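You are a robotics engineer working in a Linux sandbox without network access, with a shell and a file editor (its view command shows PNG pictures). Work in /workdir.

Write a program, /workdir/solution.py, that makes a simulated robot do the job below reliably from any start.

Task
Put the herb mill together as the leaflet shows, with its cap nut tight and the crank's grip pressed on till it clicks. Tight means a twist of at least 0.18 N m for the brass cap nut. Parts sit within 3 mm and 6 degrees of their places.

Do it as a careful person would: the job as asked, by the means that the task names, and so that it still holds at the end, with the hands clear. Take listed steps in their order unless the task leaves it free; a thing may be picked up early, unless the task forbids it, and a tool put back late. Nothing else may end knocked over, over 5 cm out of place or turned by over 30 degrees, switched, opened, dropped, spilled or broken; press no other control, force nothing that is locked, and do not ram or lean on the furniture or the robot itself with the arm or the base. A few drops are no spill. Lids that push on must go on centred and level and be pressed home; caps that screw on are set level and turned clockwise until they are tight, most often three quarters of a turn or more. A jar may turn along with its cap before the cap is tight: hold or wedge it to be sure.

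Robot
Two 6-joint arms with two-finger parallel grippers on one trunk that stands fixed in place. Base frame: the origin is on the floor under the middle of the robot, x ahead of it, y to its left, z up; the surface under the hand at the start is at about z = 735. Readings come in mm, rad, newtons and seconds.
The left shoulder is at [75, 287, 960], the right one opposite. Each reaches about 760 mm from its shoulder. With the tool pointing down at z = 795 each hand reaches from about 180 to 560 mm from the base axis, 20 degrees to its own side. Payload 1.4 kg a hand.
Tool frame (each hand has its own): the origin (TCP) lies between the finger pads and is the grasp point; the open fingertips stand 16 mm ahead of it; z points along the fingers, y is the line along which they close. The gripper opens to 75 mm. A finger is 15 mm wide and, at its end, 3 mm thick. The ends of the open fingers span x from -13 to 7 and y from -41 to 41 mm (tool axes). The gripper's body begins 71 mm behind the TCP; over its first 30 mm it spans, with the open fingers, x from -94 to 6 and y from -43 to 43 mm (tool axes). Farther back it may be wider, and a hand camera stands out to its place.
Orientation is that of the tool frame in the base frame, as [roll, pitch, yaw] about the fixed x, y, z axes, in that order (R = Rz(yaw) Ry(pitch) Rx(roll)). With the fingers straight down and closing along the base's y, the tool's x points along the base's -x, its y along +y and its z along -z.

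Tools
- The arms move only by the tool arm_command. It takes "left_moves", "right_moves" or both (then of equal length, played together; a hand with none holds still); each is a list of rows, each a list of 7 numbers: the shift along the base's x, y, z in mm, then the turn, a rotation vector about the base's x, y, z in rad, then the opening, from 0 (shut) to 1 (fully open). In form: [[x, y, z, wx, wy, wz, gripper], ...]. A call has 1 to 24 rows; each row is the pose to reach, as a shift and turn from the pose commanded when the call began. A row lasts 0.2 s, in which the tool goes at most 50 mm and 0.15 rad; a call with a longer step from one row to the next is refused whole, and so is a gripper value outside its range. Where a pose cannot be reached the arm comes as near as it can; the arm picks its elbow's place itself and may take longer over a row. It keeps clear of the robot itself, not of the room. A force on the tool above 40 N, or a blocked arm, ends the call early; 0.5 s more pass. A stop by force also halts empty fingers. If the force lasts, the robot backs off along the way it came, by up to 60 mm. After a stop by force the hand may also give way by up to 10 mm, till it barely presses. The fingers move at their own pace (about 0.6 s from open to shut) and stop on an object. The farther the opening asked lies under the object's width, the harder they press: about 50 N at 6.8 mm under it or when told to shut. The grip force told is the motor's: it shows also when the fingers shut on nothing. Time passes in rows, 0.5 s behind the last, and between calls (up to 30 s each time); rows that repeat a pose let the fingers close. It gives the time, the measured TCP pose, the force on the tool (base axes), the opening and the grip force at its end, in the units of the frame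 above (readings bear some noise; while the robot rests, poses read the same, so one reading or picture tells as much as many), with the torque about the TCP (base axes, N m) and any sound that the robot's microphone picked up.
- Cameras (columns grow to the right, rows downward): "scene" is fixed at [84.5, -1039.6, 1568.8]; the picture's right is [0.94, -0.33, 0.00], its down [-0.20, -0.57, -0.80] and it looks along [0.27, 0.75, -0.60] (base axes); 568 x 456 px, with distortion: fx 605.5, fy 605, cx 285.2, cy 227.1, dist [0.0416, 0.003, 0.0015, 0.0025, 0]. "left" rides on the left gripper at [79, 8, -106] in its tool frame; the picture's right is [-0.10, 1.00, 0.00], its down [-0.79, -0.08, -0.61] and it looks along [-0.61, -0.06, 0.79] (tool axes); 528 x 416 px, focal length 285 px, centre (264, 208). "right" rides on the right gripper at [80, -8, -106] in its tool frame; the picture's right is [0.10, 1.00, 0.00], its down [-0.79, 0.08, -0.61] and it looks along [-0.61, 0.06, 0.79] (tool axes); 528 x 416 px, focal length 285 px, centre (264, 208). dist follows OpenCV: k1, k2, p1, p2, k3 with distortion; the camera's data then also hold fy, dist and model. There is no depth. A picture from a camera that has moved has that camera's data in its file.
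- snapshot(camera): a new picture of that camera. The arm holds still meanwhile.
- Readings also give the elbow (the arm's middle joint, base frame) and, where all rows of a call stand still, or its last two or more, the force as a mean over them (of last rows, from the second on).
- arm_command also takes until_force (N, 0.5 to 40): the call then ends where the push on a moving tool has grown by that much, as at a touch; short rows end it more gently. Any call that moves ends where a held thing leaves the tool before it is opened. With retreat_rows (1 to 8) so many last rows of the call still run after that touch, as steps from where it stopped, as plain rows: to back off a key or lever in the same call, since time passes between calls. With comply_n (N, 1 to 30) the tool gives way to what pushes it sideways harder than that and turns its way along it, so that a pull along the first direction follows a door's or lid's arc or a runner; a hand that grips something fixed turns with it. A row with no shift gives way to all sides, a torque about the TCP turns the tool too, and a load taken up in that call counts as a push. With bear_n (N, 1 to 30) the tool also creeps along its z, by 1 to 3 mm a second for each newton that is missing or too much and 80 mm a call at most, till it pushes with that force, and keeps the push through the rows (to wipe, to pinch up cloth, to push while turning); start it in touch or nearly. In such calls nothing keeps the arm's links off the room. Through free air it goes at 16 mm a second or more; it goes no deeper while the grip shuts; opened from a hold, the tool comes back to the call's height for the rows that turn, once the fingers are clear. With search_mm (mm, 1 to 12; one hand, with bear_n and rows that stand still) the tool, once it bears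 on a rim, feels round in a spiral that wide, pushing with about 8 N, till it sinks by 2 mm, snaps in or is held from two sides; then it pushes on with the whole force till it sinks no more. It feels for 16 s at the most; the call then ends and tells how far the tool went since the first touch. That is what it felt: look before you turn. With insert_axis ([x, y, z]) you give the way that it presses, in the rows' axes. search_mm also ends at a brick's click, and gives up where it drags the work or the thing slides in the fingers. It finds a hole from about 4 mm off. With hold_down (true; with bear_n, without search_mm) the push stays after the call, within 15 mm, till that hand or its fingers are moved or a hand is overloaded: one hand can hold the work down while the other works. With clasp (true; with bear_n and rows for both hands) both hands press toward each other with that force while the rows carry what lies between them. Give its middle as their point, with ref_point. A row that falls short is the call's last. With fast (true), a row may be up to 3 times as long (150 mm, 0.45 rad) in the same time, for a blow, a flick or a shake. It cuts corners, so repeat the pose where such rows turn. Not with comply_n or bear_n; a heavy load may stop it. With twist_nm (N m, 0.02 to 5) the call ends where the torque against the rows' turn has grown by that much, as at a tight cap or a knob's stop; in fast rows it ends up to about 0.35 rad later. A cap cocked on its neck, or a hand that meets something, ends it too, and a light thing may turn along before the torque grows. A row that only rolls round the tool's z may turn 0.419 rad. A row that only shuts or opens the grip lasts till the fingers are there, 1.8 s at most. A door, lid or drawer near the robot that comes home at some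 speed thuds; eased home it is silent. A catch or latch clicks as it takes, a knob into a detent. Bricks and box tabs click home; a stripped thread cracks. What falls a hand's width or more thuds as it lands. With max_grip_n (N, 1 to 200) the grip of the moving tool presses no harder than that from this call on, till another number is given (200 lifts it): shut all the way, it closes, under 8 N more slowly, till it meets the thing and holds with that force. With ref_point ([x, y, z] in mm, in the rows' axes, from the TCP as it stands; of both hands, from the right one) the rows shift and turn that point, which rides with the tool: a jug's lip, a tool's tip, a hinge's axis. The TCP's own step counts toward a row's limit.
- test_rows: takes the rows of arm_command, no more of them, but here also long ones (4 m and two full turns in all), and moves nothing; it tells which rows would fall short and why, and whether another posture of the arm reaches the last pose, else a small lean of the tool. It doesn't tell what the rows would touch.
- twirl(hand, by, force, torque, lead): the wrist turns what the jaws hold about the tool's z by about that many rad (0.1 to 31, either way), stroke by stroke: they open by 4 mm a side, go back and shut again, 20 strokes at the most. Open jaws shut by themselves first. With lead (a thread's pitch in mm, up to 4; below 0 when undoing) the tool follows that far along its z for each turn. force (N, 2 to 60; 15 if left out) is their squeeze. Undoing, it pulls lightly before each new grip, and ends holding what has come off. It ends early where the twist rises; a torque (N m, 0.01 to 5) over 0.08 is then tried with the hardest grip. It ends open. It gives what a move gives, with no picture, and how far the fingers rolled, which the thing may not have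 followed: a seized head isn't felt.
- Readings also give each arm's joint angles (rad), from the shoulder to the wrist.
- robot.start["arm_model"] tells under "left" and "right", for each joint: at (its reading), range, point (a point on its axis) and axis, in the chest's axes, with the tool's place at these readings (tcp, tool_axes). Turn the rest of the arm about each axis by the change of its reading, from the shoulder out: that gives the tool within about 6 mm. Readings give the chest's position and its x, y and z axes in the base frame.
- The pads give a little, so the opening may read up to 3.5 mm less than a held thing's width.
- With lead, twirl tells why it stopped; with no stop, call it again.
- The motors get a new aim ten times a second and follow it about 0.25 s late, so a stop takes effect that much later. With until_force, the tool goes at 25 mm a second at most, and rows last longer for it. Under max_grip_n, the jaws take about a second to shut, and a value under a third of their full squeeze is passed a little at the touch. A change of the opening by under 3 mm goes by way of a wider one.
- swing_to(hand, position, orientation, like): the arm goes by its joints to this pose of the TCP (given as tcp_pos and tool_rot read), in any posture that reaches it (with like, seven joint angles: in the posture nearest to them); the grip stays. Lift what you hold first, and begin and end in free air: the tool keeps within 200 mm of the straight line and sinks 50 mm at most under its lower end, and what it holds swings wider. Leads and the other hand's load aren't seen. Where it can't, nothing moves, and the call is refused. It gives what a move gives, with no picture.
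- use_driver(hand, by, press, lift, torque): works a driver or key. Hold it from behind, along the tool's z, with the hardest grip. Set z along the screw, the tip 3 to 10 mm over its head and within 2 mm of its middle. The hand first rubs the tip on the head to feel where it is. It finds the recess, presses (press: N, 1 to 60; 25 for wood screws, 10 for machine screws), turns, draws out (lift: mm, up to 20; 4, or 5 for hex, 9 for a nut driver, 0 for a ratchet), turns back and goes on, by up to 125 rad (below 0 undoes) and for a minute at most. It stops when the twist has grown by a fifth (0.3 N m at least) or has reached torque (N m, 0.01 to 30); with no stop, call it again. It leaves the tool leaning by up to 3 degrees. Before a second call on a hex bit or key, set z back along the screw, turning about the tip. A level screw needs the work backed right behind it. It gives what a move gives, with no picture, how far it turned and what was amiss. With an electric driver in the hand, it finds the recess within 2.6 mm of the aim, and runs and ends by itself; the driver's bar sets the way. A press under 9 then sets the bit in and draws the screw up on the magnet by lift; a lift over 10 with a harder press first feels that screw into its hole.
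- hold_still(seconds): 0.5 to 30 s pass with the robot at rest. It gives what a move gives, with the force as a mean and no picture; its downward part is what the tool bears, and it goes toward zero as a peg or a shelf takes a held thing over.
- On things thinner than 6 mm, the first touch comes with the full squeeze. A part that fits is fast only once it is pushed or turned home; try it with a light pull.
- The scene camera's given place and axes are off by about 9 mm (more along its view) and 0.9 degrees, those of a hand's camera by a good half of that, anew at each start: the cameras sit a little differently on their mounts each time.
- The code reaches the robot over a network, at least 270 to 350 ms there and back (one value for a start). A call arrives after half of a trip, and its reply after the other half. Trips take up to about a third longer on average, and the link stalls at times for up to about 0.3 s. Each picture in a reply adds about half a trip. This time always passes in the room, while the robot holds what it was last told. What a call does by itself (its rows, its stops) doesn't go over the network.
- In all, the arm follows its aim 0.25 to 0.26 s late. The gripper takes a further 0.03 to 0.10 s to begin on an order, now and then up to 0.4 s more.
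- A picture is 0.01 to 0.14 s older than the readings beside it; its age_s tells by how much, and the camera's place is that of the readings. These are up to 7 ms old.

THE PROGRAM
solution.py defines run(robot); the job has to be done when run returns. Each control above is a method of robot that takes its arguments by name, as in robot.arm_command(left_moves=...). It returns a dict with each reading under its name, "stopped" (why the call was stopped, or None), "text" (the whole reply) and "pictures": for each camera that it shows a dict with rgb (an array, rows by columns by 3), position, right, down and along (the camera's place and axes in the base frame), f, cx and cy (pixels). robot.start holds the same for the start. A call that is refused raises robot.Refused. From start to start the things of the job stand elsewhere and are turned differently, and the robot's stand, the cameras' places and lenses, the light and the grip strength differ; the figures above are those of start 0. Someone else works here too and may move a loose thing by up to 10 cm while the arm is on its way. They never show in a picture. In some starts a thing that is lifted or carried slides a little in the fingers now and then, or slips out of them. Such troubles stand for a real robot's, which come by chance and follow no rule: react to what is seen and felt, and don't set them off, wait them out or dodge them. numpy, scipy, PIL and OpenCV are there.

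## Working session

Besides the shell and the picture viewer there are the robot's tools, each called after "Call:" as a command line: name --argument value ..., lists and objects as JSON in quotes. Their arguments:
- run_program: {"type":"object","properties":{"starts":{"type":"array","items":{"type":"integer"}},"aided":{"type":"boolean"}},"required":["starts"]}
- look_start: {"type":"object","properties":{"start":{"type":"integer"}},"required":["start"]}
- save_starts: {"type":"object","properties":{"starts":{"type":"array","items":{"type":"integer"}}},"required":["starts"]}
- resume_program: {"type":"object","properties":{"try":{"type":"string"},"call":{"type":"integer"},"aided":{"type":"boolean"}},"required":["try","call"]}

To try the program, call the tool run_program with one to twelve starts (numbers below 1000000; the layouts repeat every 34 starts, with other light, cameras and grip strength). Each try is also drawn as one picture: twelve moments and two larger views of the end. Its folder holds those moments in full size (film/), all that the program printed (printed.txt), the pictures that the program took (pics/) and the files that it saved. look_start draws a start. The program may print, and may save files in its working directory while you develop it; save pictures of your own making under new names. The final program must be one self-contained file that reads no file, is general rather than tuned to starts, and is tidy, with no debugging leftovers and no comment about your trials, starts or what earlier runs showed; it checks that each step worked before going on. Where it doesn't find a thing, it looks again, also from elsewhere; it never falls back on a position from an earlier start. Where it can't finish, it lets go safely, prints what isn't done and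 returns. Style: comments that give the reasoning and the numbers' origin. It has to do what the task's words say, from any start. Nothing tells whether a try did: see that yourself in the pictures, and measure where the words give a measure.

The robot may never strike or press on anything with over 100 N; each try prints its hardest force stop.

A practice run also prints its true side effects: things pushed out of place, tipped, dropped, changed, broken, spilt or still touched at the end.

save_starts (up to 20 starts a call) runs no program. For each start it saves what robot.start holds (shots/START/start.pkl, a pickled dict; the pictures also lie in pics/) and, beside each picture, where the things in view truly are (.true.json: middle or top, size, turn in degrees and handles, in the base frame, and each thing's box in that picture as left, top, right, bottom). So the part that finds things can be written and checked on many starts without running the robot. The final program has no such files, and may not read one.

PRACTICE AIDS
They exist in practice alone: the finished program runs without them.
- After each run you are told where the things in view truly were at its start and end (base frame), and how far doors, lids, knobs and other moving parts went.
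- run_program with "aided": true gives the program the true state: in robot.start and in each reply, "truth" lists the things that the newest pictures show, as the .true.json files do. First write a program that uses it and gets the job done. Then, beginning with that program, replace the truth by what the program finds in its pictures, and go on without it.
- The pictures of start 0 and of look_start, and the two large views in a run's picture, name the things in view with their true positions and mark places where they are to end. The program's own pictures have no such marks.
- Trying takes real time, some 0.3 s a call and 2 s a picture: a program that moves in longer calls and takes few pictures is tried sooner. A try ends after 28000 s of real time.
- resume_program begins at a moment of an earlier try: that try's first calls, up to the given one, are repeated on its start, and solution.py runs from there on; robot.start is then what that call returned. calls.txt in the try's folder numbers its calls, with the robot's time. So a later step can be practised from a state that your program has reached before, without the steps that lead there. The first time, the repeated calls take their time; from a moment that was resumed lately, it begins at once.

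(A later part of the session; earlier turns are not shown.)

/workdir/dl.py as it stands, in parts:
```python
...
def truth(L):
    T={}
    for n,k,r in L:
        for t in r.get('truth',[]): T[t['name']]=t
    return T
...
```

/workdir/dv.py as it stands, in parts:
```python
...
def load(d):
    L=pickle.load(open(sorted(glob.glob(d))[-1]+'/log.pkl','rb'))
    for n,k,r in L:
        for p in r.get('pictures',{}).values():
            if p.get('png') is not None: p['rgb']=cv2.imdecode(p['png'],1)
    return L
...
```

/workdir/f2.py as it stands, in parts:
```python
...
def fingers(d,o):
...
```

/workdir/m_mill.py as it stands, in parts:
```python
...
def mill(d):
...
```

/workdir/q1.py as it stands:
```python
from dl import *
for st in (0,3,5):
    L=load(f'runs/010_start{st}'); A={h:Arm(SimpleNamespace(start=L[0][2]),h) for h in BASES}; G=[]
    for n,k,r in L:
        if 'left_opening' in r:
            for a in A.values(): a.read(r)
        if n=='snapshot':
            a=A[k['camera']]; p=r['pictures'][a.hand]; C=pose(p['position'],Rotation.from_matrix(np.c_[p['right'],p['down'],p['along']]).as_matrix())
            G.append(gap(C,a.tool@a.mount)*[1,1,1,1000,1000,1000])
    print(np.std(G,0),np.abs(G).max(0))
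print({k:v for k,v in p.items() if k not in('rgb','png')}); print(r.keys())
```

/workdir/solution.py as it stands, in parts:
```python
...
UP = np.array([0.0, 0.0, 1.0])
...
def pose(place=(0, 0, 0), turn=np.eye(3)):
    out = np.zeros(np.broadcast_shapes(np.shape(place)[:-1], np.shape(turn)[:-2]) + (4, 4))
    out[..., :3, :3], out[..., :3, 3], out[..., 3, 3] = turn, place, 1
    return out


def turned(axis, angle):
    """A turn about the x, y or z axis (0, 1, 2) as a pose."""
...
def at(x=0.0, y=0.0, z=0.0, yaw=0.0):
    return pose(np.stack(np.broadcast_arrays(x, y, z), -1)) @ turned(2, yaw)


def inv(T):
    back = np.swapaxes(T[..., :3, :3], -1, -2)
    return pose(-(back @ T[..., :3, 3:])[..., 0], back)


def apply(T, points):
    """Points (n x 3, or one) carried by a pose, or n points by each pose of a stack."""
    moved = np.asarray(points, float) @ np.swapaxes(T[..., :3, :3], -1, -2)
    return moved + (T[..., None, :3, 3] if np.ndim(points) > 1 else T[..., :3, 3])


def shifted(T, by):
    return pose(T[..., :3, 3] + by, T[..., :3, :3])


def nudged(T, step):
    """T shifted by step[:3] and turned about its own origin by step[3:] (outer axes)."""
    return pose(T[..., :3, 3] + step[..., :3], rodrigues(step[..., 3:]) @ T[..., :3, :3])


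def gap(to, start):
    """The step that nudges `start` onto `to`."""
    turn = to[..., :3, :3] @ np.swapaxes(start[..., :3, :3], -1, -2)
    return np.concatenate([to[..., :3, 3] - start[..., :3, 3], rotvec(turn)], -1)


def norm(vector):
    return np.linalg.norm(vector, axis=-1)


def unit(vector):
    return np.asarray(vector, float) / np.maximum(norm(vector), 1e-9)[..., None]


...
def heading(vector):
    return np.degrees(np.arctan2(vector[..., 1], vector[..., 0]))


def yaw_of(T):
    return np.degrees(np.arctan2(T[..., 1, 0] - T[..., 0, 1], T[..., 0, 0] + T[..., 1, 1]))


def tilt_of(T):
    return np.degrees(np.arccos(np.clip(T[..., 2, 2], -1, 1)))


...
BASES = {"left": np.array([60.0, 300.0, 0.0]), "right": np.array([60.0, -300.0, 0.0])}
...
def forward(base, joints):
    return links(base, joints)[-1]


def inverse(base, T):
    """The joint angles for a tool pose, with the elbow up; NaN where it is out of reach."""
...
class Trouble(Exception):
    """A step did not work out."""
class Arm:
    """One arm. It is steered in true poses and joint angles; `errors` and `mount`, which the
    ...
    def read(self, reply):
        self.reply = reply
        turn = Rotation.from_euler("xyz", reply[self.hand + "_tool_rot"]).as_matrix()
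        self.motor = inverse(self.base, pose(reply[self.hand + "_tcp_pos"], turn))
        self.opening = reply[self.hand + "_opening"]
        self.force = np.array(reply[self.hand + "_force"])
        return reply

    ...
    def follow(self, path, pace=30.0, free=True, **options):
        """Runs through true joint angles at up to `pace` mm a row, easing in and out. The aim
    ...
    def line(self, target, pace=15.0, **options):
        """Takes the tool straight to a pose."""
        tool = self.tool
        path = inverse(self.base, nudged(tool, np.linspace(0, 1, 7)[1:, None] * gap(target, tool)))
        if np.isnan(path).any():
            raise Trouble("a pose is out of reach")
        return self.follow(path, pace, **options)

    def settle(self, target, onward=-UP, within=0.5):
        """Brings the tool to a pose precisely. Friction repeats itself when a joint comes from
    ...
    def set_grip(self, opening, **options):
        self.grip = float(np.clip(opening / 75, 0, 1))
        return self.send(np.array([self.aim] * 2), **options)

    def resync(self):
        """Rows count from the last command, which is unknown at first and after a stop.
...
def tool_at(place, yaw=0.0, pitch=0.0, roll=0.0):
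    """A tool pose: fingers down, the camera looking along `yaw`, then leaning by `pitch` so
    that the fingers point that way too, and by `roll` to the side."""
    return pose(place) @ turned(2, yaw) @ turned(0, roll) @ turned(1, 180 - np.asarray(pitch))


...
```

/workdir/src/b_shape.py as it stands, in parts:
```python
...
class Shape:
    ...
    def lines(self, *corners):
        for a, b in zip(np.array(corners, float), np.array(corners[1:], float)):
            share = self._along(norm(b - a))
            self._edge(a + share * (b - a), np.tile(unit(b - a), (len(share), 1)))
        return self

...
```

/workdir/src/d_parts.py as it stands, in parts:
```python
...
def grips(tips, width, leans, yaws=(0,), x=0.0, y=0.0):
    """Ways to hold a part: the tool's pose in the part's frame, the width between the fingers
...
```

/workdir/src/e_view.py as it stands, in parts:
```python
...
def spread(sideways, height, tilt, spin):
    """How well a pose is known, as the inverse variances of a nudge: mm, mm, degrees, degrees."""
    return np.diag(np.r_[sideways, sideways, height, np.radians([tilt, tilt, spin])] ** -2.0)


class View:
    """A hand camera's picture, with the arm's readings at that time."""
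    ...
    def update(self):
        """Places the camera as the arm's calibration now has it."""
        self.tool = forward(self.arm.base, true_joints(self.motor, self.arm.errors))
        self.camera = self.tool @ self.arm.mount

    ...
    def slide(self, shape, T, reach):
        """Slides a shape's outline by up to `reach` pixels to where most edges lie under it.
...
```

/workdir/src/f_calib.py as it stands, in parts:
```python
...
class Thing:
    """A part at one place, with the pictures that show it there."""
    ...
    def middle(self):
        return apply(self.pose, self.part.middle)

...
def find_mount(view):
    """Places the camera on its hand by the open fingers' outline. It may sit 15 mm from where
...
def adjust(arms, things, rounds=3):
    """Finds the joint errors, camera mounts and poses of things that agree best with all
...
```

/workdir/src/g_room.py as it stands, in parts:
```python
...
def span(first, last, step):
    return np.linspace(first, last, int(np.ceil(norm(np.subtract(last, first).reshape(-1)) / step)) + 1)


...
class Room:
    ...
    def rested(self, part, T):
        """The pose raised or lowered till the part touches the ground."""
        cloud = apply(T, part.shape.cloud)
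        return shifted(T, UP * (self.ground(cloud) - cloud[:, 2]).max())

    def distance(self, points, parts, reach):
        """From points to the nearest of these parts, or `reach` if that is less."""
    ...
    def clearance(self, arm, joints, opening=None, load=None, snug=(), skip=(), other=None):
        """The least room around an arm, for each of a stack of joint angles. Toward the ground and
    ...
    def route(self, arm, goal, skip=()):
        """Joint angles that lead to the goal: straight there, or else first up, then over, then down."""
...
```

```bash
cd /workdir && export OPENBLAS_NUM_THREADS=1 && cat > src/h_plan.py <<'E'
# ---------------------------------------------------------------------------
# Planning: which arm holds a part in which way, and where it changes its hold if no
# single hold suits both ends.
# ---------------------------------------------------------------------------

def way_out(tool):
    """Upward, within the plane of the fingers."""
    closing = tool[..., :3, 1]
    return unit(UP - closing * closing[..., 2:])


def park_of(arm):
    return inverse(arm.base, tool_at((200, 1.03 * arm.base[1], 1000)))


def open_for(grip):
    return min(75.0, grip.width + 16)


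def pose_costs(room, arm, stations, opening, snug=(), load=None):
    """How awkward it is for an arm to pass through tool poses (one stack for each station on
    the way); infinite where it can't. Near a joint's end or another thing it costs more."""
    joints = inverse(arm.base, np.array(stations))
    slack = arm.slack(joints).min(0)
    cost = np.full(slack.shape, np.inf)
    good = slack > 0.07
    if good.any():
        parked = park_of(room.arms[arm is room.arms[0]])
        free = np.min([room.clearance(arm, each[good], opening, load, snug, other=parked) for each in joints], 0)
        cost[good] = np.where(free > 0, 12 * np.maximum(0.3 - slack[good], 0) + 0.3 * np.maximum(12 - free, 0), np.inf)
    return cost


def hold_costs(room, part, T, rise, picking, snug=()):
    """The cost of each hold [arm, spin, grip] on a part at pose T, with the hand coming down
    from `rise` above. To pick, it also needs a look from farther back."""
    thing = room.things[part]
    kept, thing.pose = thing.pose, T
    tools = T @ part.spins[:, None] @ np.array([grip.tool for grip in part.grips])
    openings = np.array([open_for(grip) for grip in part.grips])
    costs = np.zeros((2,) + tools.shape[:2])
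    for k, arm in enumerate(room.arms):
        for opening in set(openings):
            some = tools[:, openings == opening]
            stations = [some, shifted(some, rise * way_out(some))] + [some @ at(z=-70)] * picking
            costs[k][:, openings == opening] = pose_costs(room, arm, stations, opening, (part, *snug))
    thing.pose = kept
    return costs + np.abs([grip.lean for grip in part.grips]) / 20


def overlap(part, T=np.eye(4)):
    """How far the hand rises till its fingers are clear of a part."""
    return np.ptp(apply(T, part.shape.cloud)[:, 2]) * 0.6 + 12


def free_spots(room, part, count=5):
    """Level places with room around them, spread over the board, the handiest first."""
    board = room.things[BOARD].pose
    size = norm(part.shape.cloud - part.middle)[:].max()
    spots = apply(board, [(x, y, 9) for x in span(size - 140, 140 - size, 15) for y in span(-330, 330, 20)])
    others = [other for other in room.things if other not in (part, BOARD)]
    free = np.min([room.distance(spots + UP * z, others, 150) for z in (2, 25, 110)], 0) - size
    fittings = apply(board, [(-27, 313, 9), (-72, -243, 9), (-72, -301, 9)])
    free = np.minimum(np.minimum(free, norm(spots[:, None] - fittings).min(1) - size - 15), spots[:, 0] - size - 175)
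    cost = np.where(free > 8, np.abs(spots[:, 0] - 330) + 0.4 * np.abs(spots[:, 1]) + 4 * np.maximum(50 - free, 0), np.inf)
    found = []
    while len(found) < count and np.isfinite(cost.min()):
        found.append(spots[cost.argmin()])
        cost[norm(spots - found[-1]) < 100] = np.inf
    return found


def stops_for(room, part):
    """Poses in which a part may be set down on its way: upright, or lying as it lies now."""
    now = pose(turn=room.things[part].pose[:3, :3])
    turns = [turned(2, yaw) for yaw in range(0, 360 // len(part.spins), 30)]
    if tilt_of(now) > 60:
        turns += [turned(2, yaw) @ now for yaw in range(0, 360, 30)]
    return [room.rested(part, pose(spot) @ turn @ pose(-part.middle)) for spot in free_spots(room, part) for turn in turns]


HOP = 7.0       # setting a part down once more costs as much as a very awkward hold


def plan_hop(room, part, goals, rise, snug=(), allowed=True):
    """The first hop of the cheapest way to bring a part to one of the goal poses."""
    now = room.things[part].pose
    start = hold_costs(room, part, now, overlap(part, now), True)
    ends = [(T, np.where(allowed, hold_costs(room, part, T, rise, False, snug), np.inf)) for T in goals]
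    value = [0.0] * len(ends)
    if min((start.min(1) + cost.min(1)).min() for _, cost in ends) > HOP:
        ends += [(T, hold_costs(room, part, T, overlap(part, T), True)) for T in stops_for(room, part)]
        best = np.array([cost.min(1) for _, cost in ends])
        value = np.where(np.arange(len(ends)) < len(goals), 0, np.inf)
        for _ in range(4):
            onward = (best + value[:, None, None]).min(0)
            value = np.minimum(value, (best + onward).min((1, 2)) + HOP)
    totals = np.array([start.min(1) + cost.min(1) + rest for (_, cost), rest in zip(ends, value)])
    if not np.isfinite(totals.min()):
        raise Trouble(f"no hand can take the {part.name} from where it lies to where it belongs")
    end, side, k = np.unravel_index(totals.argmin(), totals.shape)
    T, cost = ends[end]
    first, last = part.spins[start[side, :, k].argmin()], part.spins[cost[side, :, k].argmin()]
    grip = part.grips[k]
    return SimpleNamespace(arm=room.arms[side], grip=grip, grasp=first @ grip.tool, to=T @ last @ inv(first),
                           final=end < len(goals), cost=totals.min())


E
cat > src/i_hands.py <<'E'
# ---------------------------------------------------------------------------
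# Handling: looking, picking and setting down.
# ---------------------------------------------------------------------------

def carried(known, source, to):
    """What is known about a nudge at one pose's origin, told about another's."""
    lever = np.eye(6)
    lever[:3, 3:] = np.cross(np.eye(3), to[:3, 3] - source[:3, 3])
    return lever.T @ known @ lever


def loosened(known, play):
    return np.linalg.inv(np.linalg.inv(known) + np.linalg.inv(play))


class Hands:
    def __init__(self, robot):
        self.robot = robot
        self.arms = [Arm(robot, hand) for hand in BASES]
        self.room = Room(self.arms)
        self.things = self.room.things
        self.mounted = [MILL]

    def look(self, arm):
        reply = arm.read(self.robot.snapshot(camera=arm.hand))
        return View(arm, reply["pictures"][arm.hand])

    def go(self, arm, joints, skip=()):
        """Takes an arm through free air to these joint angles, with the other one out of its way."""
        if np.isnan(joints).any():
            raise Trouble("a pose is out of reach")
        if arm.adrift:
            arm.resync()
        if not arm.follow(self.room.route(arm, joints, (arm.held, *skip)), 30 if arm.held else 42):
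            raise Trouble("the arm was stopped on its way")

    def park(self, arm):
        if norm(arm.joints - park_of(arm)) > 0.15:
            self.go(arm, park_of(arm))

    def match(self, view, part, T, known, reach=0, depths=(0,), beside=None):
        """Fits a part in a picture, near the pose T, with all other things as possible blockers."""
        view.blockers = [(other.shape, thing.pose) for other, thing in self.things.items()
                         if other not in (part, BOARD) and (beside is None or other in beside)]
        starts = [T]
        if reach:
            sight = unit(apply(T, part.middle) - view.eye)
            slides = sorted((view.slide(part.shape, shifted(T, sight * far), reach) for far in depths), key=lambda found: -found[0])
            starts = [start for _, start in slides[:2]]
        fit = max((view.fit(part.shape, start, known, (5, 4, 3, 3, 2, 1.5, 1.5), T) for start in starts), key=lambda fit: fit.share)
        note("match", view, part, T, fit)
        return fit

    def relocate(self, arm, part, reach, doubt):
        """Measures a loose part anew, from where the hand is."""
        thing, view = self.things[part], self.look(arm)
        fit = self.match(view, part, thing.pose, spread(doubt, doubt, doubt, doubt if len(part.spins) < 24 else 0.1),
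                         reach, (-doubt, 0, doubt))
        if fit.share < 0.45:
            raise Trouble(f"the {part.name} is not where it was")
        thing.pose = fit.pose

    def in_hand(self, arm, view, doubt=1.0):
        """Measures how the part sits between the fingers. It can slide along the pads and swivel
        about the line between them, but not otherwise."""
        part, T = arm.held, view.tool @ arm.hold
        axes = np.kron(np.eye(2), view.tool[:3, :3])
        known = axes @ np.diag(np.r_[1.5 * doubt, 0.6, 1.5 * doubt, np.radians([1.5, 3 * doubt, 2])] ** -2.0) @ axes.T
        fit = self.match(view, part, T, carried(known, view.tool @ at(z=9), T), 10, beside=())
        if fit.share > 0.4:
            arm.hold = inv(view.tool) @ fit.pose
        self.things[part].pose = view.tool @ arm.hold
        return fit

    def pick(self, part, hop):
        arm, thing = hop.arm, self.things[part]
        self.park(self.arms[arm is self.arms[0]])
        arm.grip = 1.0
        self.go(arm, inverse(arm.base, thing.pose @ hop.grasp @ at(z=-70)))
        self.relocate(arm, part, 40, 8)
        arm.grip = open_for(hop.grip) / 75
        tool = thing.pose @ hop.grasp
        arm.line(shifted(tool, overlap(part, thing.pose) * way_out(tool)))
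        self.relocate(arm, part, 12, 2)
        tool = thing.pose @ hop.grasp
        arm.settle(shifted(tool, min(20, overlap(part, thing.pose)) * way_out(tool)), -way_out(tool), 0.9)
        arm.line(tool, 6)
        self.relocate(arm, part, 8, 1)
        say("before closing", gap(thing.pose @ hop.grasp, arm.tool) * [1, 1, 1, 57, 57, 57])
        arm.set_grip(0, max_grip_n=35)
        say("closed", arm.opening, hop.grip.width, arm.reply[arm.hand + "_gripper_force"])
        if not hop.grip.width - 5 < arm.opening < hop.grip.width + 3:
            raise Trouble(f"the fingers missed the {part.name}")
        arm.held, arm.hold = part, inv(arm.tool) @ thing.pose
        before = arm.hold
        arm.line(shifted(arm.tool, 25 * UP), 10, learn=0.8)
        fit = self.in_hand(arm, self.look(arm), 1.5)
        say("in hand", fit.share, gap(arm.hold, before) * [1, 1, 1, 57, 57, 57])

    def let_go(self, arm, rise):
        part = arm.held
        self.things[part].pose = arm.tool @ arm.hold
        arm.set_grip(min(75, arm.opening + 12))
        arm.held = None
        arm.line(shifted(arm.tool, rise * way_out(arm.tool)), 10, learn=0)

    def set_down(self, arm, T):
        part = arm.held
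        self.go(arm, inverse(arm.base, shifted(T, 25 * UP) @ inv(arm.hold)))
        self.in_hand(arm, self.look(arm))
        arm.line(shifted(T, 12 * UP) @ inv(arm.hold), 6)
        arm.line(shifted(T, -7 * UP) @ inv(arm.hold), 3, learn=0)
        say("set down", gap(T, arm.tool @ arm.hold) * [1, 1, 1, 57, 57, 57], arm.force)
        self.let_go(arm, overlap(part, T))


E
cat > dev_head.py <<'E'


import pickle, time, traceback
np.set_printoptions(precision=1, suppress=True, linewidth=200)
KNOWN = {'t', 'text', 'stopped', 'pictures', 'truth', 'taken'}
class Tap:
    def __init__(s, robot):
        global TAP
        TAP = s; s.r = robot; s.start = robot.start; s.Refused = robot.Refused; s.log = [('start', {}, robot.start)]
        s.truth = {t['name']: t for t in robot.start.get('truth', [])}; s.notes = []; s.lines = []; s.states = {}
    def __getattr__(s, name):
        def call(**k):
            try: r = getattr(s.r, name)(**k)
            except s.Refused as e:
                s.log.append((name, k, {'refused': str(e)})); say('REFUSED', name, e); raise
            s.log.append((name, k, r))
            for t in r.get('truth', []): s.truth[t['name']] = t
            odd = [f'{a}: {b}' for a, b in r.items() if a not in KNOWN and not a.startswith(('left_', 'right_', 'chest', 'stops so', 'hardest')) and 'joints allow' not in a]
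            if name != 'test_rows' and (r.get('stopped') or odd): say('  !!', name, r.get('stopped'), odd)
            return r
        return call
    def save(s):
        for n, k, r in s.log[1:]:
            for p in r.get('pictures', {}).values():
                if isinstance(p.get('rgb'), np.ndarray): p['png'] = cv2.imencode('.png', p['rgb'])[1]; p['rgb'] = None
        pickle.dump(s.log, open('log.pkl', 'wb')); pickle.dump((s.notes, s.states), open('notes.pkl', 'wb'))
        open('say.txt', 'w').write('\n'.join(s.lines) + '\n')
    def keep(s, key, W):
        s.states[key] = dict(call=len(s.log) - 1, arms=[{k: (v.name if isinstance(v, Part) else v) for k, v in vars(a).items() if k not in ('robot', 'reply')} for a in W.arms],
            things={p.name: t.pose for p, t in W.things.items()}, mounted=[p.name for p in W.mounted], truth=dict(s.truth))
    def restore(s, W, st):
        N = {p.name: p for p in globals().values() if isinstance(p, Part)}
        for a, d in zip(W.arms, st['arms']): vars(a).update(d); a.held = N.get(a.held); a.read(s.start)
        for n, T in st['things'].items(): W.things[N[n]] = Thing(N[n], T)
        W.mounted = [N[n] for n in st['mounted']]; s.truth = {**st['truth'], **s.truth}
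def say(*a):
    TAP.lines.append(f"[{len(TAP.log) - 1}] " + ' '.join(f'{x:.2f}' if isinstance(x, float) else str(x) for x in a))
def note(kind, view, part, T, fit):
    TAP.notes.append(dict(i=len(TAP.log) - 1, hand=view.arm.hand, part=part.name, T=T, pose=fit.pose, share=fit.share, length=fit.length, weight=fit.weight,
        errors=view.arm.errors, mount=view.arm.mount, blockers=[([p.name for p in globals().values() if isinstance(p, Part) and p.shape is sh][0], B) for sh, B in view.blockers]))
def restart(robot, arm_pics):
    robot.start = dict(robot.start); robot.start['pictures'] = arm_pics
E
cat > mk.py <<'E'
import sys,glob,pickle,base64
src=''.join(open(f).read() for f in sorted(glob.glob('/workdir/src/*.py')))+open('/workdir/dev_head.py').read()
st='STATE = None\n'
if len(sys.argv)>2:
    d=sorted(glob.glob(sys.argv[2]))[-1]; S=pickle.load(open(d+'/notes.pkl','rb'))[1][sys.argv[3]]
    st=f'import base64\nSTATE = pickle.loads(base64.b64decode({base64.b64encode(pickle.dumps(S))!r}))\n'; print(d,'call',S['call'])
open('/workdir/solution.py','w').write(src+st+open(sys.argv[1]).read())
compile(open('/workdir/solution.py').read(),'s','exec')
E
cat > e3.py <<'E'
D6=np.array([1,1,1,57.3,57.3,57.3])
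def tpose(t,P): return at(*t['centre'],t['yaw'])@pose(-P.middle)
def setup(robot):
    W=Hands(robot); T=robot.truth
    for a in W.arms: a.resync(); a.follow(park_of(a),40)
    t=T['mill body']; mill=Thing(MILL,tpose(t,MILL),spread(0.5,0.7,0.1+t['tilt'],0.5))
    for a in W.arms:
        s=np.sign(a.base[1]); find_mount(W.look(a))
        c=mill.middle; az=heading(c-a.base)
        C=np.array([(az+y,p,d) for y in range(-75,76,15) for p in range(-10,46,5) for d in (230,280,330)])
        P=tool_at([0,0,0],C[:,0],C[:,1]); ray=unit([-np.sin(0.28),0,np.cos(0.28)])
        P=shifted(P,c-apply(P,a.mount[:3,3])-C[:,2:]*(P[:,:3,:3]@ray)); J=inverse(a.base,P)
        ok=(a.slack(J)>0.12)&(P[:,2,3]>900)&(P[:,0,3]<560)&(s*P[:,1,3]>-110)&(P[:,1,3]<350)&(apply(P,a.mount[:3,3])[:,2]>920)
        J=J[ok]; got=[np.median(J,0)]; Wt=np.array([2,1,1,1,1.5,1])
        for k in range(5): got.append(J[np.min([norm((J-g)*Wt) for g in got],0).argmax()])
        got=got[1:]
        while got:
            got.sort(key=lambda j:-norm(j-a.joints)); j=got.pop()
            mid=(j+a.joints)/2; Tm=forward(a.base,mid); up=inverse(a.base,shifted(Tm,[0,0,max(0,930-Tm[2,3])]))
            a.follow([mid if np.isnan(up).any() else up,j],40); v=W.look(a)
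            sg=unit(mill.middle-v.eye); first=sum(x.arm is a for x in mill.sightings)<3
            tries=sorted([v.slide(MILL.shape,nudged(mill.pose,np.r_[sg*d,sg*r]),55 if first else 20) for d in ((-25,-12,0,12,25) if first else (0,)) for r in ((-.09,-.06,-.03,0,.03,.06,.09) if first else (0,))],key=lambda x:-x[0])
            f=max([v.fit(MILL.shape,X,spread(30,30,10,10),(5,5,4,4,3,3,2,2,1.5,1.5)) for _,X in tries[:3]],key=lambda f:f.share)
            if f.share>0.66: mill.saw(f); res=adjust(W.arms,[mill],2)
        a.follow(inverse(a.base,tool_at([300,s*200,1020],0,10)),40); W.look(a); a.follow(park_of(a),40)
    say('cal',len(mill.sightings),res)
    W.things[MILL]=mill; b=T['mill work board']; W.things[BOARD]=Thing(BOARD,at(*b['centre'][:2],735,b['yaw']+90))
    for P in PARTS: W.things[P]=Thing(P,tpose(T[P.name],P))
    return W
GATES={SCREEN:[83.6],RING:[90,73.6],CONE:[93,83.6],HOPPER:[184,90],LID:[182,168.3],SPACER:[182,168.3],CRANK:[182,168.3],NUT:[182],GRIP:[187]}
CHAIN={SCREEN:[MILL],RING:[MILL],CONE:[MILL],HOPPER:[MILL,RING],LID:[MILL,HOPPER,CONE],SPACER:[MILL,LID,CONE],CRANK:[MILL,LID,SPACER,CONE],NUT:[MILL,LID,CRANK,CONE],GRIP:[MILL,LID,CRANK]}
def sight(W,arm,part,first):
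    v=W.look(arm); out=[]
    if arm.held: f=W.in_hand(arm,v); out.append(f.share)
    known=spread(4,4,1,2) if first else spread(1,1,0.4,0.5); prev=None
    for P in CHAIN[part]:
        T=W.things[P].pose
        if prev is not None: known=carried(loosened(known,spread(1.0,0.2,0.7,1)),prev,T)
        f=W.match(v,P,T,known,(25 if first else 0) if P is MILL else (5 if first else 0)); out.append(f.share)
        if f.share>0.35:
            move=f.pose@inv(T); known=known+f.weight
            for Q in (W.mounted if P is MILL else [P]): W.things[Q].pose=move@W.things[Q].pose
        prev=W.things[P].pose
    return prev@at(69.7 if part is GRIP else 0,0,-CHAIN[part][-1].seat),out
def insert(W,arm,part,to):
    yaw=yaw_of(inv(W.things[MILL].pose)@to); gates=GATES[part]
    W.go(arm,inverse(arm.base,shifted(to,(gates[0]+12-part.seat)*UP)@inv(arm.hold)))
    def at_height(axis,z):
        M=W.things[MILL].pose
        return pose(apply(axis,[0,0,z]),(M@turned(2,yaw))[:3,:3])
    for k,gate in enumerate(gates):
        for n in range(4):
            axis,sh=sight(W,arm,part,k==0 and n==0)
            err=gap(at_height(axis,gate+3),arm.tool@arm.hold)
            say('gate',gate,'err',err*D6,'shares',np.array(sh)*100,'axis',(inv(W.things[MILL].pose)@at_height(axis,gate))[:3,3])
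            if norm(err[:2])<0.6 and abs(err[2])<2 and norm(err[3:])<0.02: break
            if err[2]<-12: arm.line(at_height(axis,gate+10)@inv(arm.hold),10)
            m=arm.settle(at_height(axis,gate+3)@inv(arm.hold)); say('   settle',m*D6)
        z=gates[k+1]+4 if k+1<len(gates) else part.seat-4
        arm.line(at_height(axis,z)@inv(arm.hold),3,learn=0)
        say('down to',z,'is',(inv(axis)@arm.tool@arm.hold)[:3,3],'force',arm.force)
    axis,sh=sight(W,arm,part,False); say('seen',(inv(axis)@arm.tool@arm.hold)[:3,3],np.array(sh)*100)
    W.let_go(arm,max(25,gates[0]-part.seat-10) if part in (HOPPER,) else overlap(part)+ (gates[0]-part.seat if part in (LID,SPACER,CRANK) else 0))
    W.mounted.append(part)
    v=W.look(arm); T=W.things[part].pose; f=W.match(v,part,T,spread(2,2,3,3),8); W.things[part].pose=f.pose
    g=W.match(v,MILL,W.things[MILL].pose,spread(2,2,1,1),8); rel=inv(g.pose)@f.pose; say('after',rel[:3,3],tilt_of(rel),f.share,g.share)
    print(part.name,rel[:3,3],round(tilt_of(rel),1),robot_truth(part))
def robot_truth(P):
    t,m=TAP.truth[P.name],TAP.truth['mill body']; return (np.array(t['centre'])-m['centre']+[0,0,MILL.middle[2]-P.middle[2]],t['tilt'])
def mount(W,part):
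    for k in range(4):
        M=W.things[MILL].pose
        if k==0 or not hop.final:
            W.things[part].pose=tpose(TAP.truth[part.name],part) if k==0 else W.things[part].pose
        goals=[M@at(0,0,part.seat)]
        if part is CRANK: goals=[M@at(0,0,part.seat,yaw_of(inv(M)@W.things[CONE].pose)+a) for a in (0,90,180,270)]
        hop=plan_hop(W.room,part,goals,GATES[part][0]+15-part.seat,W.mounted)
        say('==',part.name,hop.arm.hand,'lean',hop.grip.lean,'final',hop.final,hop.cost,hop.to[:3,3])
        try: W.pick(part,hop)
        except Trouble as e:
            say('TROUBLE',e); hop.arm.set_grip(60); hop.arm.line(shifted(hop.arm.tool,40*UP)); W.things[part].pose=tpose(TAP.truth[part.name],part); continue
        if hop.final: return insert(W,hop.arm,part,hop.to)
        W.set_down(hop.arm,hop.to)
def run(robot):
    robot=Tap(robot)
    try:
        W=setup(robot)
        for part in PARTS[:7]:
            robot.keep(part.name,W); mount(W,part)
        robot.keep('end',W)
        for a in W.arms: W.park(a)
    except Exception: print(traceback.format_exc()[-500:])
    robot.save()
E
python3 mk.py e3.py
```

```text
(no output)
```

Call:
run_program --starts '[21,16,14]' --aided true

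```text
start 21: the program ran to its end; ended at 8 s after 5 calls; force stops 0; side effects: none; picture: runs/011_start21/film.png
truly, at the start (base frame, mm): mill body middle [414.0, -121.0, 786.0], turned -5.0 degrees; brass screen middle [285.0, 280.0, 751.0], turned -94.0 degrees; ring burr middle [279.0, 59.0, 759.0], turned 160.0 degrees; cone burr middle [251.0, -42.0, 799.0], turned -48.0 degrees; red hopper middle [475.0, 62.0, 769.0], turned -25.0 degrees; hopper lid middle [424.0, -266.0, 756.0], turned -90.0 degrees; white spacer middle [472.0, 202.0, 751.0], turned 47.0 degrees; crank middle [306.0, -362.0, 757.0], turned -11.0 degrees; catch box middle [248.0, -247.0, 763.0], turned -162.0 degrees; brass cap nut middle [327.0, -464.0, 754.0], turned -45.0 degrees; crank grip middle [535.0, -299.0, 753.0], turned 156.0 degrees; mill work board middle [349.0, -96.0, 745.0], turned -90.0 degrees
truly, at the end (base frame, mm): mill body middle [414.0, -121.0, 786.0], turned -5.0 degrees; brass screen middle [285.0, 280.0, 751.0], turned -94.0 degrees; ring burr middle [279.0, 59.0, 759.0], turned 160.0 degrees; cone burr middle [251.0, -42.0, 799.0], turned -48.0 degrees; red hopper middle [475.0, 62.0, 769.0], turned -25.0 degrees; hopper lid middle [424.0, -266.0, 756.0], turned -90.0 degrees; white spacer middle [472.0, 202.0, 751.0], turned 47.0 degrees; crank middle [306.0, -362.0, 757.0], turned -11.0 degrees; catch box middle [248.0, -247.0, 763.0], turned -162.0 degrees; brass cap nut middle [327.0, -464.0, 754.0], turned -45.0 degrees; crank grip middle [535.0, -299.0, 753.0], turned 156.0 degrees; mill work board middle [349.0, -96.0, 745.0], turned -90.0 degrees; door lever middle [-61.0, 572.0, 1021.0], turned to -0.0 degrees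 (shut 0.0, open 40.0)
truly, parts that move: door lever turns from 0 (shut) to 40 (open) degrees: -0 at the start, -0 to -0 on the way, -0 at the end
ion.py", line 1253, in run
    W=setup(robot)
  File "solution.py", line 1174, in setup
    s=np.sign(a.base[1]); find_mount(W.look(a))
                                     ~~~~~~^^^
  File "solution.py", line 1032, in look
    reply = arm.read(self.robot.snapshot(camera=arm.hand))
  File "solution.py", line 324, in read
    turn = Rotation.from_euler("xyz", reply[self.hand + "_tool_rot"]).as_matrix()
                                      ~~~~~^^^^^^^^^^^^^^^^^^^^^^^^^
KeyError: 'left_tool_rot'

start 16: the program ran to its end; ended at 8 s after 5 calls; force stops 0; side effects: none; picture: runs/011_start16/film.png
truly, at the start (base frame, mm): mill body middle [404.0, -72.0, 786.0], turned 19.0 degrees; brass screen middle [341.0, -252.0, 751.0], turned 179.0 degrees; ring burr middle [593.0, 265.0, 759.0], turned 46.0 degrees; cone burr middle [391.0, 290.0, 799.0], turned -66.0 degrees; red hopper middle [610.0, 91.0, 769.0], turned 150.0 degrees; hopper lid middle [503.0, -268.0, 756.0], turned -171.0 degrees; white spacer middle [606.0, -78.0, 751.0], turned 47.0 degrees; crank middle [410.0, -420.0, 757.0], turned -118.0 degrees; catch box middle [319.0, -353.0, 763.0], turned -8.0 degrees; brass cap nut middle [524.0, -99.0, 754.0], turned -24.0 degrees; crank grip middle [531.0, -420.0, 762.0], turned 34.0 degrees; door lever middle [39.0, 572.0, 1021.0], turned to -0.0 degrees (shut 0.0, open 40.0)
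truly, at the end (base frame, mm): mill body middle [404.0, -72.0, 786.0], turned 19.0 degrees; brass screen middle [341.0, -252.0, 751.0], turned 179.0 degrees; ring burr middle [593.0, 265.0, 759.0], turned 46.0 degrees; cone burr middle [391.0, 290.0, 799.0], turned -66.0 degrees; red hopper middle [610.0, 91.0, 769.0], turned 150.0 degrees; hopper lid middle [503.0, -268.0, 756.0], turned -171.0 degrees; white spacer middle [606.0, -78.0, 751.0], turned 47.0 degrees; crank middle [410.0, -420.0, 757.0], turned -118.0 degrees; catch box middle [319.0, -353.0, 763.0], turned -8.0 degrees; brass cap nut middle [524.0, -99.0, 754.0], turned -24.0 degrees; crank grip middle [531.0, -420.0, 762.0], turned 34.0 degrees; door lever middle [39.0, 572.0, 1021.0], turned to -0.0 degrees (shut 0.0, open 40.0); mill work board middle [472.0, -69.0, 745.0], turned -91.0 degrees
truly, parts that move: door lever turns from 0 (shut) to 40 (open) degrees: -0 at the start, -0 to -0 on the way, -0 at the end
ion.py", line 1253, in run
    W=setup(robot)
  File "solution.py", line 1174, in setup
    s=np.sign(a.base[1]); find_mount(W.look(a))
                                     ~~~~~~^^^
  File "solution.py", line 1032, in look
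    reply = arm.read(self.robot.snapshot(camera=arm.hand))
  File "solution.py", line 324, in read
    turn = Rotation.from_euler("xyz", reply[self.hand + "_tool_rot"]).as_matrix()
                                      ~~~~~^^^^^^^^^^^^^^^^^^^^^^^^^
KeyError: 'left_tool_rot'

start 14: the program ran to its end; ended at 8 s after 5 calls; force stops 0; side effects: none; picture: runs/011_start14/film.png
truly, at the start (base frame, mm): mill body middle [409.0, 32.0, 786.0], turned 0.0 degrees; brass screen middle [372.0, 223.0, 751.0], turned -30.0 degrees; ring burr middle [477.0, 387.0, 759.0], turned 2.0 degrees; cone burr middle [350.0, 357.0, 799.0], turned 52.0 degrees; red hopper middle [596.0, 46.0, 769.0], turned 156.0 degrees; hopper lid middle [575.0, -273.0, 756.0], turned -153.0 degrees; white spacer middle [514.0, 187.0, 751.0], turned -157.0 degrees; crank middle [461.0, -266.0, 757.0], turned -75.0 degrees; catch box middle [628.0, -112.0, 761.0], turned 178.0 degrees; brass cap nut middle [300.0, -248.0, 747.0], turned 176.0 degrees; crank grip middle [346.0, -234.0, 762.0], turned -178.0 degrees; mill work board middle [461.0, 16.0, 745.0], turned -90.0 degrees
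truly, at the end (base frame, mm): mill body middle [409.0, 32.0, 786.0], turned 0.0 degrees; brass screen middle [372.0, 223.0, 751.0], turned -30.0 degrees; ring burr middle [477.0, 387.0, 759.0], turned 2.0 degrees; cone burr middle [350.0, 357.0, 799.0], turned 52.0 degrees; red hopper middle [596.0, 46.0, 769.0], turned 156.0 degrees; hopper lid middle [575.0, -273.0, 756.0], turned -153.0 degrees; white spacer middle [514.0, 187.0, 751.0], turned -157.0 degrees; crank middle [461.0, -266.0, 757.0], turned -75.0 degrees; catch box middle [628.0, -112.0, 761.0], turned 178.0 degrees; brass cap nut middle [300.0, -248.0, 747.0], turned 176.0 degrees; crank grip middle [346.0, -234.0, 762.0], turned -178.0 degrees; door lever middle [39.0, 672.0, 1021.0], turned to -0.0 degrees (shut 0.0, open 40.0)
truly, parts that move: door lever turns from 0 (shut) to 40 (open) degrees: -0 at the start, -0 to -0 on the way, -0 at the end
ion.py", line 1253, in run
    W=setup(robot)
  File "solution.py", line 1174, in setup
    s=np.sign(a.base[1]); find_mount(W.look(a))
                                     ~~~~~~^^^
  File "solution.py", line 1032, in look
    reply = arm.read(self.robot.snapshot(camera=arm.hand))
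  File "solution.py", line 324, in read
    turn = Rotation.from_euler("xyz", reply[self.hand + "_tool_rot"]).as_matrix()
                                      ~~~~~^^^^^^^^^^^^^^^^^^^^^^^^^
KeyError: 'left_tool_rot'
```

```bash
cd /workdir && export OPENBLAS_NUM_THREADS=1 && python3 - <<'E'
p='src/i_hands.py'; s=open(p).read()
s=s.replace('''        reply = arm.read(self.robot.snapshot(camera=arm.hand))
        return View(arm, reply["pictures"][arm.hand])''','''        return View(arm, self.robot.snapshot(camera=arm.hand)["pictures"][arm.hand])''')
open(p,'w').write(s)
E
sed -i 's/gap(C,a.tool@a.mount)/gap(C,forward(a.base,a.motor)@a.mount)/' q1.py; python3 q1.py | head -3; sed -i "s/; b=T\['mill work board'\]/; b=T.get('mill work board') or dict(centre=[440,0],yaw=-90)/" e3.py; python3 mk.py e3.py
```

```text
[0.87 0.51 0.22 0.94 1.1  0.93] [2.4  1.38 0.49 2.86 1.9  2.26]
[0.48 0.35 0.29 1.22 0.94 0.73] [1.05 1.46 0.52 3.1  2.3  1.88]
[0.47 0.37 0.33 1.15 1.47 1.34] [1.84 0.93 0.84 3.26 3.17 3.92]
```

Call:
run_program --starts '[21]' --aided true

```text
start 21: the program ran to its end; ended at 471 s after 216 calls; force stops 0; side effects: mill lid is still touched; picture: runs/012_start21/film.png
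truly, at the start (base frame, mm): mill body middle [414.0, -121.0, 786.0], turned -5.0 degrees; brass screen middle [285.0, 280.0, 751.0], turned -94.0 degrees; ring burr middle [279.0, 59.0, 759.0], turned 160.0 degrees; cone burr middle [251.0, -42.0, 799.0], turned -48.0 degrees; red hopper middle [475.0, 62.0, 769.0], turned -25.0 degrees; hopper lid middle [424.0, -266.0, 756.0], turned -90.0 degrees; white spacer middle [472.0, 202.0, 751.0], turned 47.0 degrees; crank middle [306.0, -362.0, 757.0], turned -11.0 degrees; catch box middle [248.0, -247.0, 763.0], turned -162.0 degrees; brass cap nut middle [327.0, -464.0, 754.0], turned -45.0 degrees; crank grip middle [535.0, -299.0, 753.0], turned 156.0 degrees; mill work board middle [349.0, -96.0, 745.0], turned -90.0 degrees
truly, at the end (base frame, mm): mill body middle [414.0, -121.0, 786.0], turned -5.0 degrees; brass screen middle [415.0, -121.0, 809.0], turned -99.0 degrees; ring burr middle [414.0, -120.0, 820.0], turned 175.0 degrees; cone burr middle [414.0, -121.0, 871.0], turned 69.0 degrees; red hopper middle [413.0, -120.0, 848.0], turned -91.0 degrees; hopper lid middle [411.0, -123.0, 954.0], turned -50.0 degrees; crank middle [306.0, -362.0, 757.0], turned -11.0 degrees; catch box middle [248.0, -247.0, 763.0], turned -162.0 degrees; brass cap nut middle [327.0, -464.0, 754.0], turned -45.0 degrees; crank grip middle [535.0, -299.0, 753.0], turned 156.0 degrees; mill work board middle [349.0, -96.0, 745.0], turned -90.0 degrees; door lever middle [-61.0, 572.0, 1021.0], turned to -0.0 degrees (shut 0.0, open 40.0); mill leaflet middle [740.0, -195.0, 868.0], turned -73.0 degrees
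truly, parts that move: door lever turns from 0 (shut) to 40 (open) degrees: -0 at the start, -0 to -0 on the way, -0 at the end
brass screen [-0.   1.9 59.1] 1.3 (array([ 1. ,  0. , 57.8]), 0)
ring burr [-1.8 -0.1 64.6] 0.2 (array([ 0. ,  0. , 60.9]), 0)
cone burr [ 0.  -0.9 74.5] 0.5 (array([ 0. ,  0. , 71.5]), 0)
red hopper [-0.8  0.8 78. ] 0.0 (array([-1. ,  1. , 78.2]), 0)
254, in run
    robot.keep(part.name,W); mount(W,part)
                             ~~~~~^^^^^^^^
  File "solution.py", line 1247, in mount
    if hop.final: return insert(W,hop.arm,part,hop.to)
                         ~~~~~~^^^^^^^^^^^^^^^^^^^^^^^
  File "solution.py", line 1223, in insert
    m=arm.settle(at_height(axis,gate+3)@inv(arm.hold)); say('   settle',m*D6)
  File "solution.py", line 407, in settle
    raise Trouble("a pose is out of reach")
<run_path>.Trouble: a pose is out of reach
```

```bash
cd /workdir && cat runs/012_start21/say.txt | cut -c1-190
```

```text
[35] cal 10 [4.2 4.5 3.4 6.  2.8 2.2 1.7 4.2 3.2 5.3]
[35] == brass screen left lean 30 final True 3.00 [ 413.8 -123.2  801.8]
[42] before closing [ 1.   0.7  0.3  0.2 -0.3 -0.4]
[43] closed 16.30 17.60 31.90
[45] in hand 0.9052369 [ 0.  -1.1 -0.2  0.   0.4 -0.2]
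[48] gate 83.60 err [-0.5 -4.6 -8.6  0.2  0.7 -0.3] shares [80.  84.7] axis [-0.   0.  83.6]
[50]    settle [-0.4 -0.3  0.3 -0.   0.  -0.2]
[51] gate 83.60 err [-0.4  2.2  1.6  0.3 -1.5  1. ] shares [83.  60.8] axis [ 0.   0.  83.6]
[54]    settle [-0.1  0.  -0.4 -0.  -0.1 -0.1]
[55] gate 83.60 err [ 2.  -0.6 -1.7 -0.2  1.3 -1. ] shares [83.1 85.8] axis [-0.   0.  83.6]
[60]    settle [ 0.2  0.2  0.5 -0.1  0.1 -0.2]
[61] gate 83.60 err [ 0.6 -0.6  0.8 -0.3  0.1 -0.2] shares [80.5 85.7] axis [-0.   0.  83.6]
[62]    settle [ 0.1  0.2 -0.3 -0.   0.1 -0.1]
[63] down to 53.60 is [ 0.3  0.4 58.4] force [ 1.2 -1.2  4.2]
[64] seen [ 0.1  2.  59. ] [54.5 84.5]
[67] after [-0.   1.9 59.1] 1.31 0.8018018 0.85276127
[67] == ring burr right lean 0 final True 0.00 [ 415.8 -125.   806.6]
[76] before closing [ 1.  -1.  -0.5 -0.1  0.1  1.6]
[77] closed 54.90 54.80 35.60
[79] in hand 0.8092762 [-0.3  0.3  0.1  0.  -0.3 -0.4]
[81] gate 90 err [ -1.    1.4 -10.6   0.2  -1.    0.3] shares [84.9 90.3] axis [ 0. -0. 90.]
[85]    settle [-0.3 -0.   0.6  0.1  0.  -0.1]
[86] gate 90 err [-0.   2.1  0.   0.1 -0.4  0.2] shares [87.4 82.3] axis [ 0. -0. 90.]
[90]    settle [-0.2  0.3  0.6 -0.   0.   0. ]
[91] gate 90 err [-0.3  0.3  0.8 -0.   0.   0.1] shares [86.1 81.1] axis [ 0. -0. 90.]
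[92] down to 77.60 is [ 0.9  0.2 80.3] force [-0.2 -0.1 -0.5]
[93] gate 73.60 err [-1.  -0.2 -4.1 -0.   0.   0.4] shares [85.6 80.8] axis [ 0.  -0.  73.6]
[94]    settle [ 0.1  0.2 -0.8 -0.1 -0.  -0. ]
[95] gate 73.60 err [ 0.2  0.2 -0.7 -0.2 -0.1 -0.5] shares [83.5 82.1] axis [ 0.  -0.  73.6]
[96] down to 56.30 is [-2.   0.1 72.5] force [0.8 0.1 5.6]
[97] seen [-1.4  0.1 74.2] [65.7 81.7]
[100] after [-1.8 -0.1 64.6] 0.24 0.8555334 0.8311329
[100] == cone burr right lean 0 final True 0.00 [ 414.3 -123.   811.1]
[108] before closing [-0.6  1.3  0.7 -0.4 -0.8 -0.2]
[109] closed 11.30 11.80 27.80
[111] in hand 0.6874046 [ 0.  -0.6 -0.4  0.1 -0.   0.5]
[114] gate 93 err [-1.7  2.1 -8.5 -0.4  0.4 -0.3] shares [69.3 85.2] axis [ 0. -0. 93.]
[118]    settle [0.3 0.2 1.4 0.2 0.  0.3]
[119] gate 93 err [-1.   2.4  0.6 -0.4  0.1 -0.4] shares [67.7 90.9] axis [ 0. -0. 93.]
[124]    settle [ 0.8 -0.3  1.   0.2 -0.  -0.1]
[125] gate 93 err [ 0.7 -0.2  0.7  0.2  0.  -0.9] shares [66.  89.3] axis [ 0. -0. 93.]
[128]    settle [ 0.2 -0.3  0.3 -0.1 -0.2 -0.2]
[129] gate 93 err [ 0.3 -0.6  0.2 -0.1 -0.1 -0. ] shares [67.  87.7] axis [ 0. -0. 93.]
[130]    settle [-0.   0.5  0.3  0.1 -0.   0.3]
[131] down to 87.60 is [-1.1  1.2 87.2] force [ 1.4 -0.1  0.3]
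[132] gate 83.60 err [ 0.8 -0.9 -0.6 -0.1 -0.2 -0.6] shares [64.2 87.9] axis [ 0.  -0.  83.6]
[135]    settle [-0.4 -0.2 -0.3  0.1  0.1  0.1]
[136] gate 83.60 err [-0.4 -0.6  0.1 -0.   0.1  0.4] shares [66.1 88.2] axis [ 0.  -0.  83.6]
[140]    settle [-0.4 -0.  -0.7  0.   0.  -0.1]
[141] gate 83.60 err [-0.5 -0.2 -0.6  0.  -0.1  0. ] shares [64.2 89.2] axis [ 0.  -0.  83.6]
[142] down to 67.60 is [ 0.3  0.9 74.4] force [2.9 2.  4.1]
[143] seen [ 0.3  0.4 74.8] [65.1 89.3]
[146] after [ 0.  -0.9 74.5] 0.47 0.86329114 0.8681287
[146] == red hopper right lean 20 final True 2.00 [ 413.  -121.2  815.9]
[156] before closing [ 0.6 -1.6 -0.9  0.4 -0.4  0.1]
[157] closed 2.90 2.50 36.80
[159] in hand 0.70944035 [-3.7  0.4  0.5  0.9 -0.2 -1.8]
[162] gate 184 err [ 1.9 -5.1 -0.9 -0.3  0.3 -1.1] shares [74.3 86.8 68.4] axis [ -3.1   0.6 189.7]
[167]    settle [-1.  -0.9 -1.1 -0.1 -0.  -0. ]
[168] gate 184 err [-1.3  0.4 -1.2 -0.2 -0.1  0.3] shares [74.6 93.5 76.6] axis [ -2.7  -0.1 189.8]
[170]    settle [-0.3 -0.1 -0.1 -0.1 -0.  -0.1]
[171] gate 184 err [-0.7 -0.5 -0.1 -0.1  0.1  0. ] shares [73.  92.8 74.1] axis [ -3.2  -0.3 189.8]
[172]    settle [ 0.2  0.2  0.4  0.1  0.  -0. ]
[173] gate 184 err [ 0.   0.1  0.2  0.1 -0.  -0.1] shares [72.8 93.9 75.3] axis [ -3.1  -0.7 189.8]
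[175] down to 94 is [ 1.1  0.3 91.9] force [ 0.2 -0.1  0.1]
[176] gate 90 err [ 0.4  0.2 -0.2  0.4 -0.5  0.2] shares [68.4 88.2 44.8] axis [-2.4  0.6 95.7]
[177] down to 71.80 is [-1.3  0.2 72.2] force [0.7 1.5 3.5]
[178] seen [-1.8  0.3 74.3] [67.  91.2 62.3]
[181] after [-0.8  0.8 78. ] 0.00 0.85680753 0.9083736
[181] == hopper lid right lean 10 final True 1.00 [ 414.1 -124.2  861.8]
[189] before closing [-0.1  0.8 -0.2 -0.2 -0.7  0. ]
[190] closed 24.50 24.80 34.70
[192] in hand 0.7657585 [-0.2 -0.   0.5  0.2 -0.3 -0.1]
[194] gate 182 err [-1.   0.  -0.9 -0.2 -0.3  0.2] shares [87.5 90.9 75.6 72.6] axis [ -1.8  -2.1 186. ]
[199]    settle [-0.2 -0.5  1.1  0.1 -0.2  0. ]
[200] gate 182 err [-1.6 -1.2  1.9 -0.  -0.4 -0.1] shares [88.3 94.3 76.3 81.6] axis [ -3.1  -2.4 187.5]
[202]    settle [ 0.4  0.2  1.2 -0.  -0.4  0.1]
[203] gate 182 err [-0.2 -0.6  5.7  0.1 -0.3  0.1] shares [87.4 88.8 65.5 76.1] axis [ -4.   -3.2 193.4]
[208]    settle [-0.4  0.8 -1.1  0.  -0.1  0. ]
[209] gate 182 err [-0.7  0.6 17.2 -0.1 -0.2  0.3] shares [87.9 87.3 52.9 78.3] axis [ -4.7  -4.1 217. ]
[214]    settle [ 0.   0.9 -4.7  0.2 -0.1 -0.7]
[215] down to 172.30 is [ -0.8  -1.2 260.6] force [5.2 2.2 1. ]
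[216] gate 168.30 err [-0.4 -5.5 83.4  0.1 -0.2 -0.1] shares [89.1 76.7 34.2 60.4] axis [ -4.4 -10.3 304.8]
```

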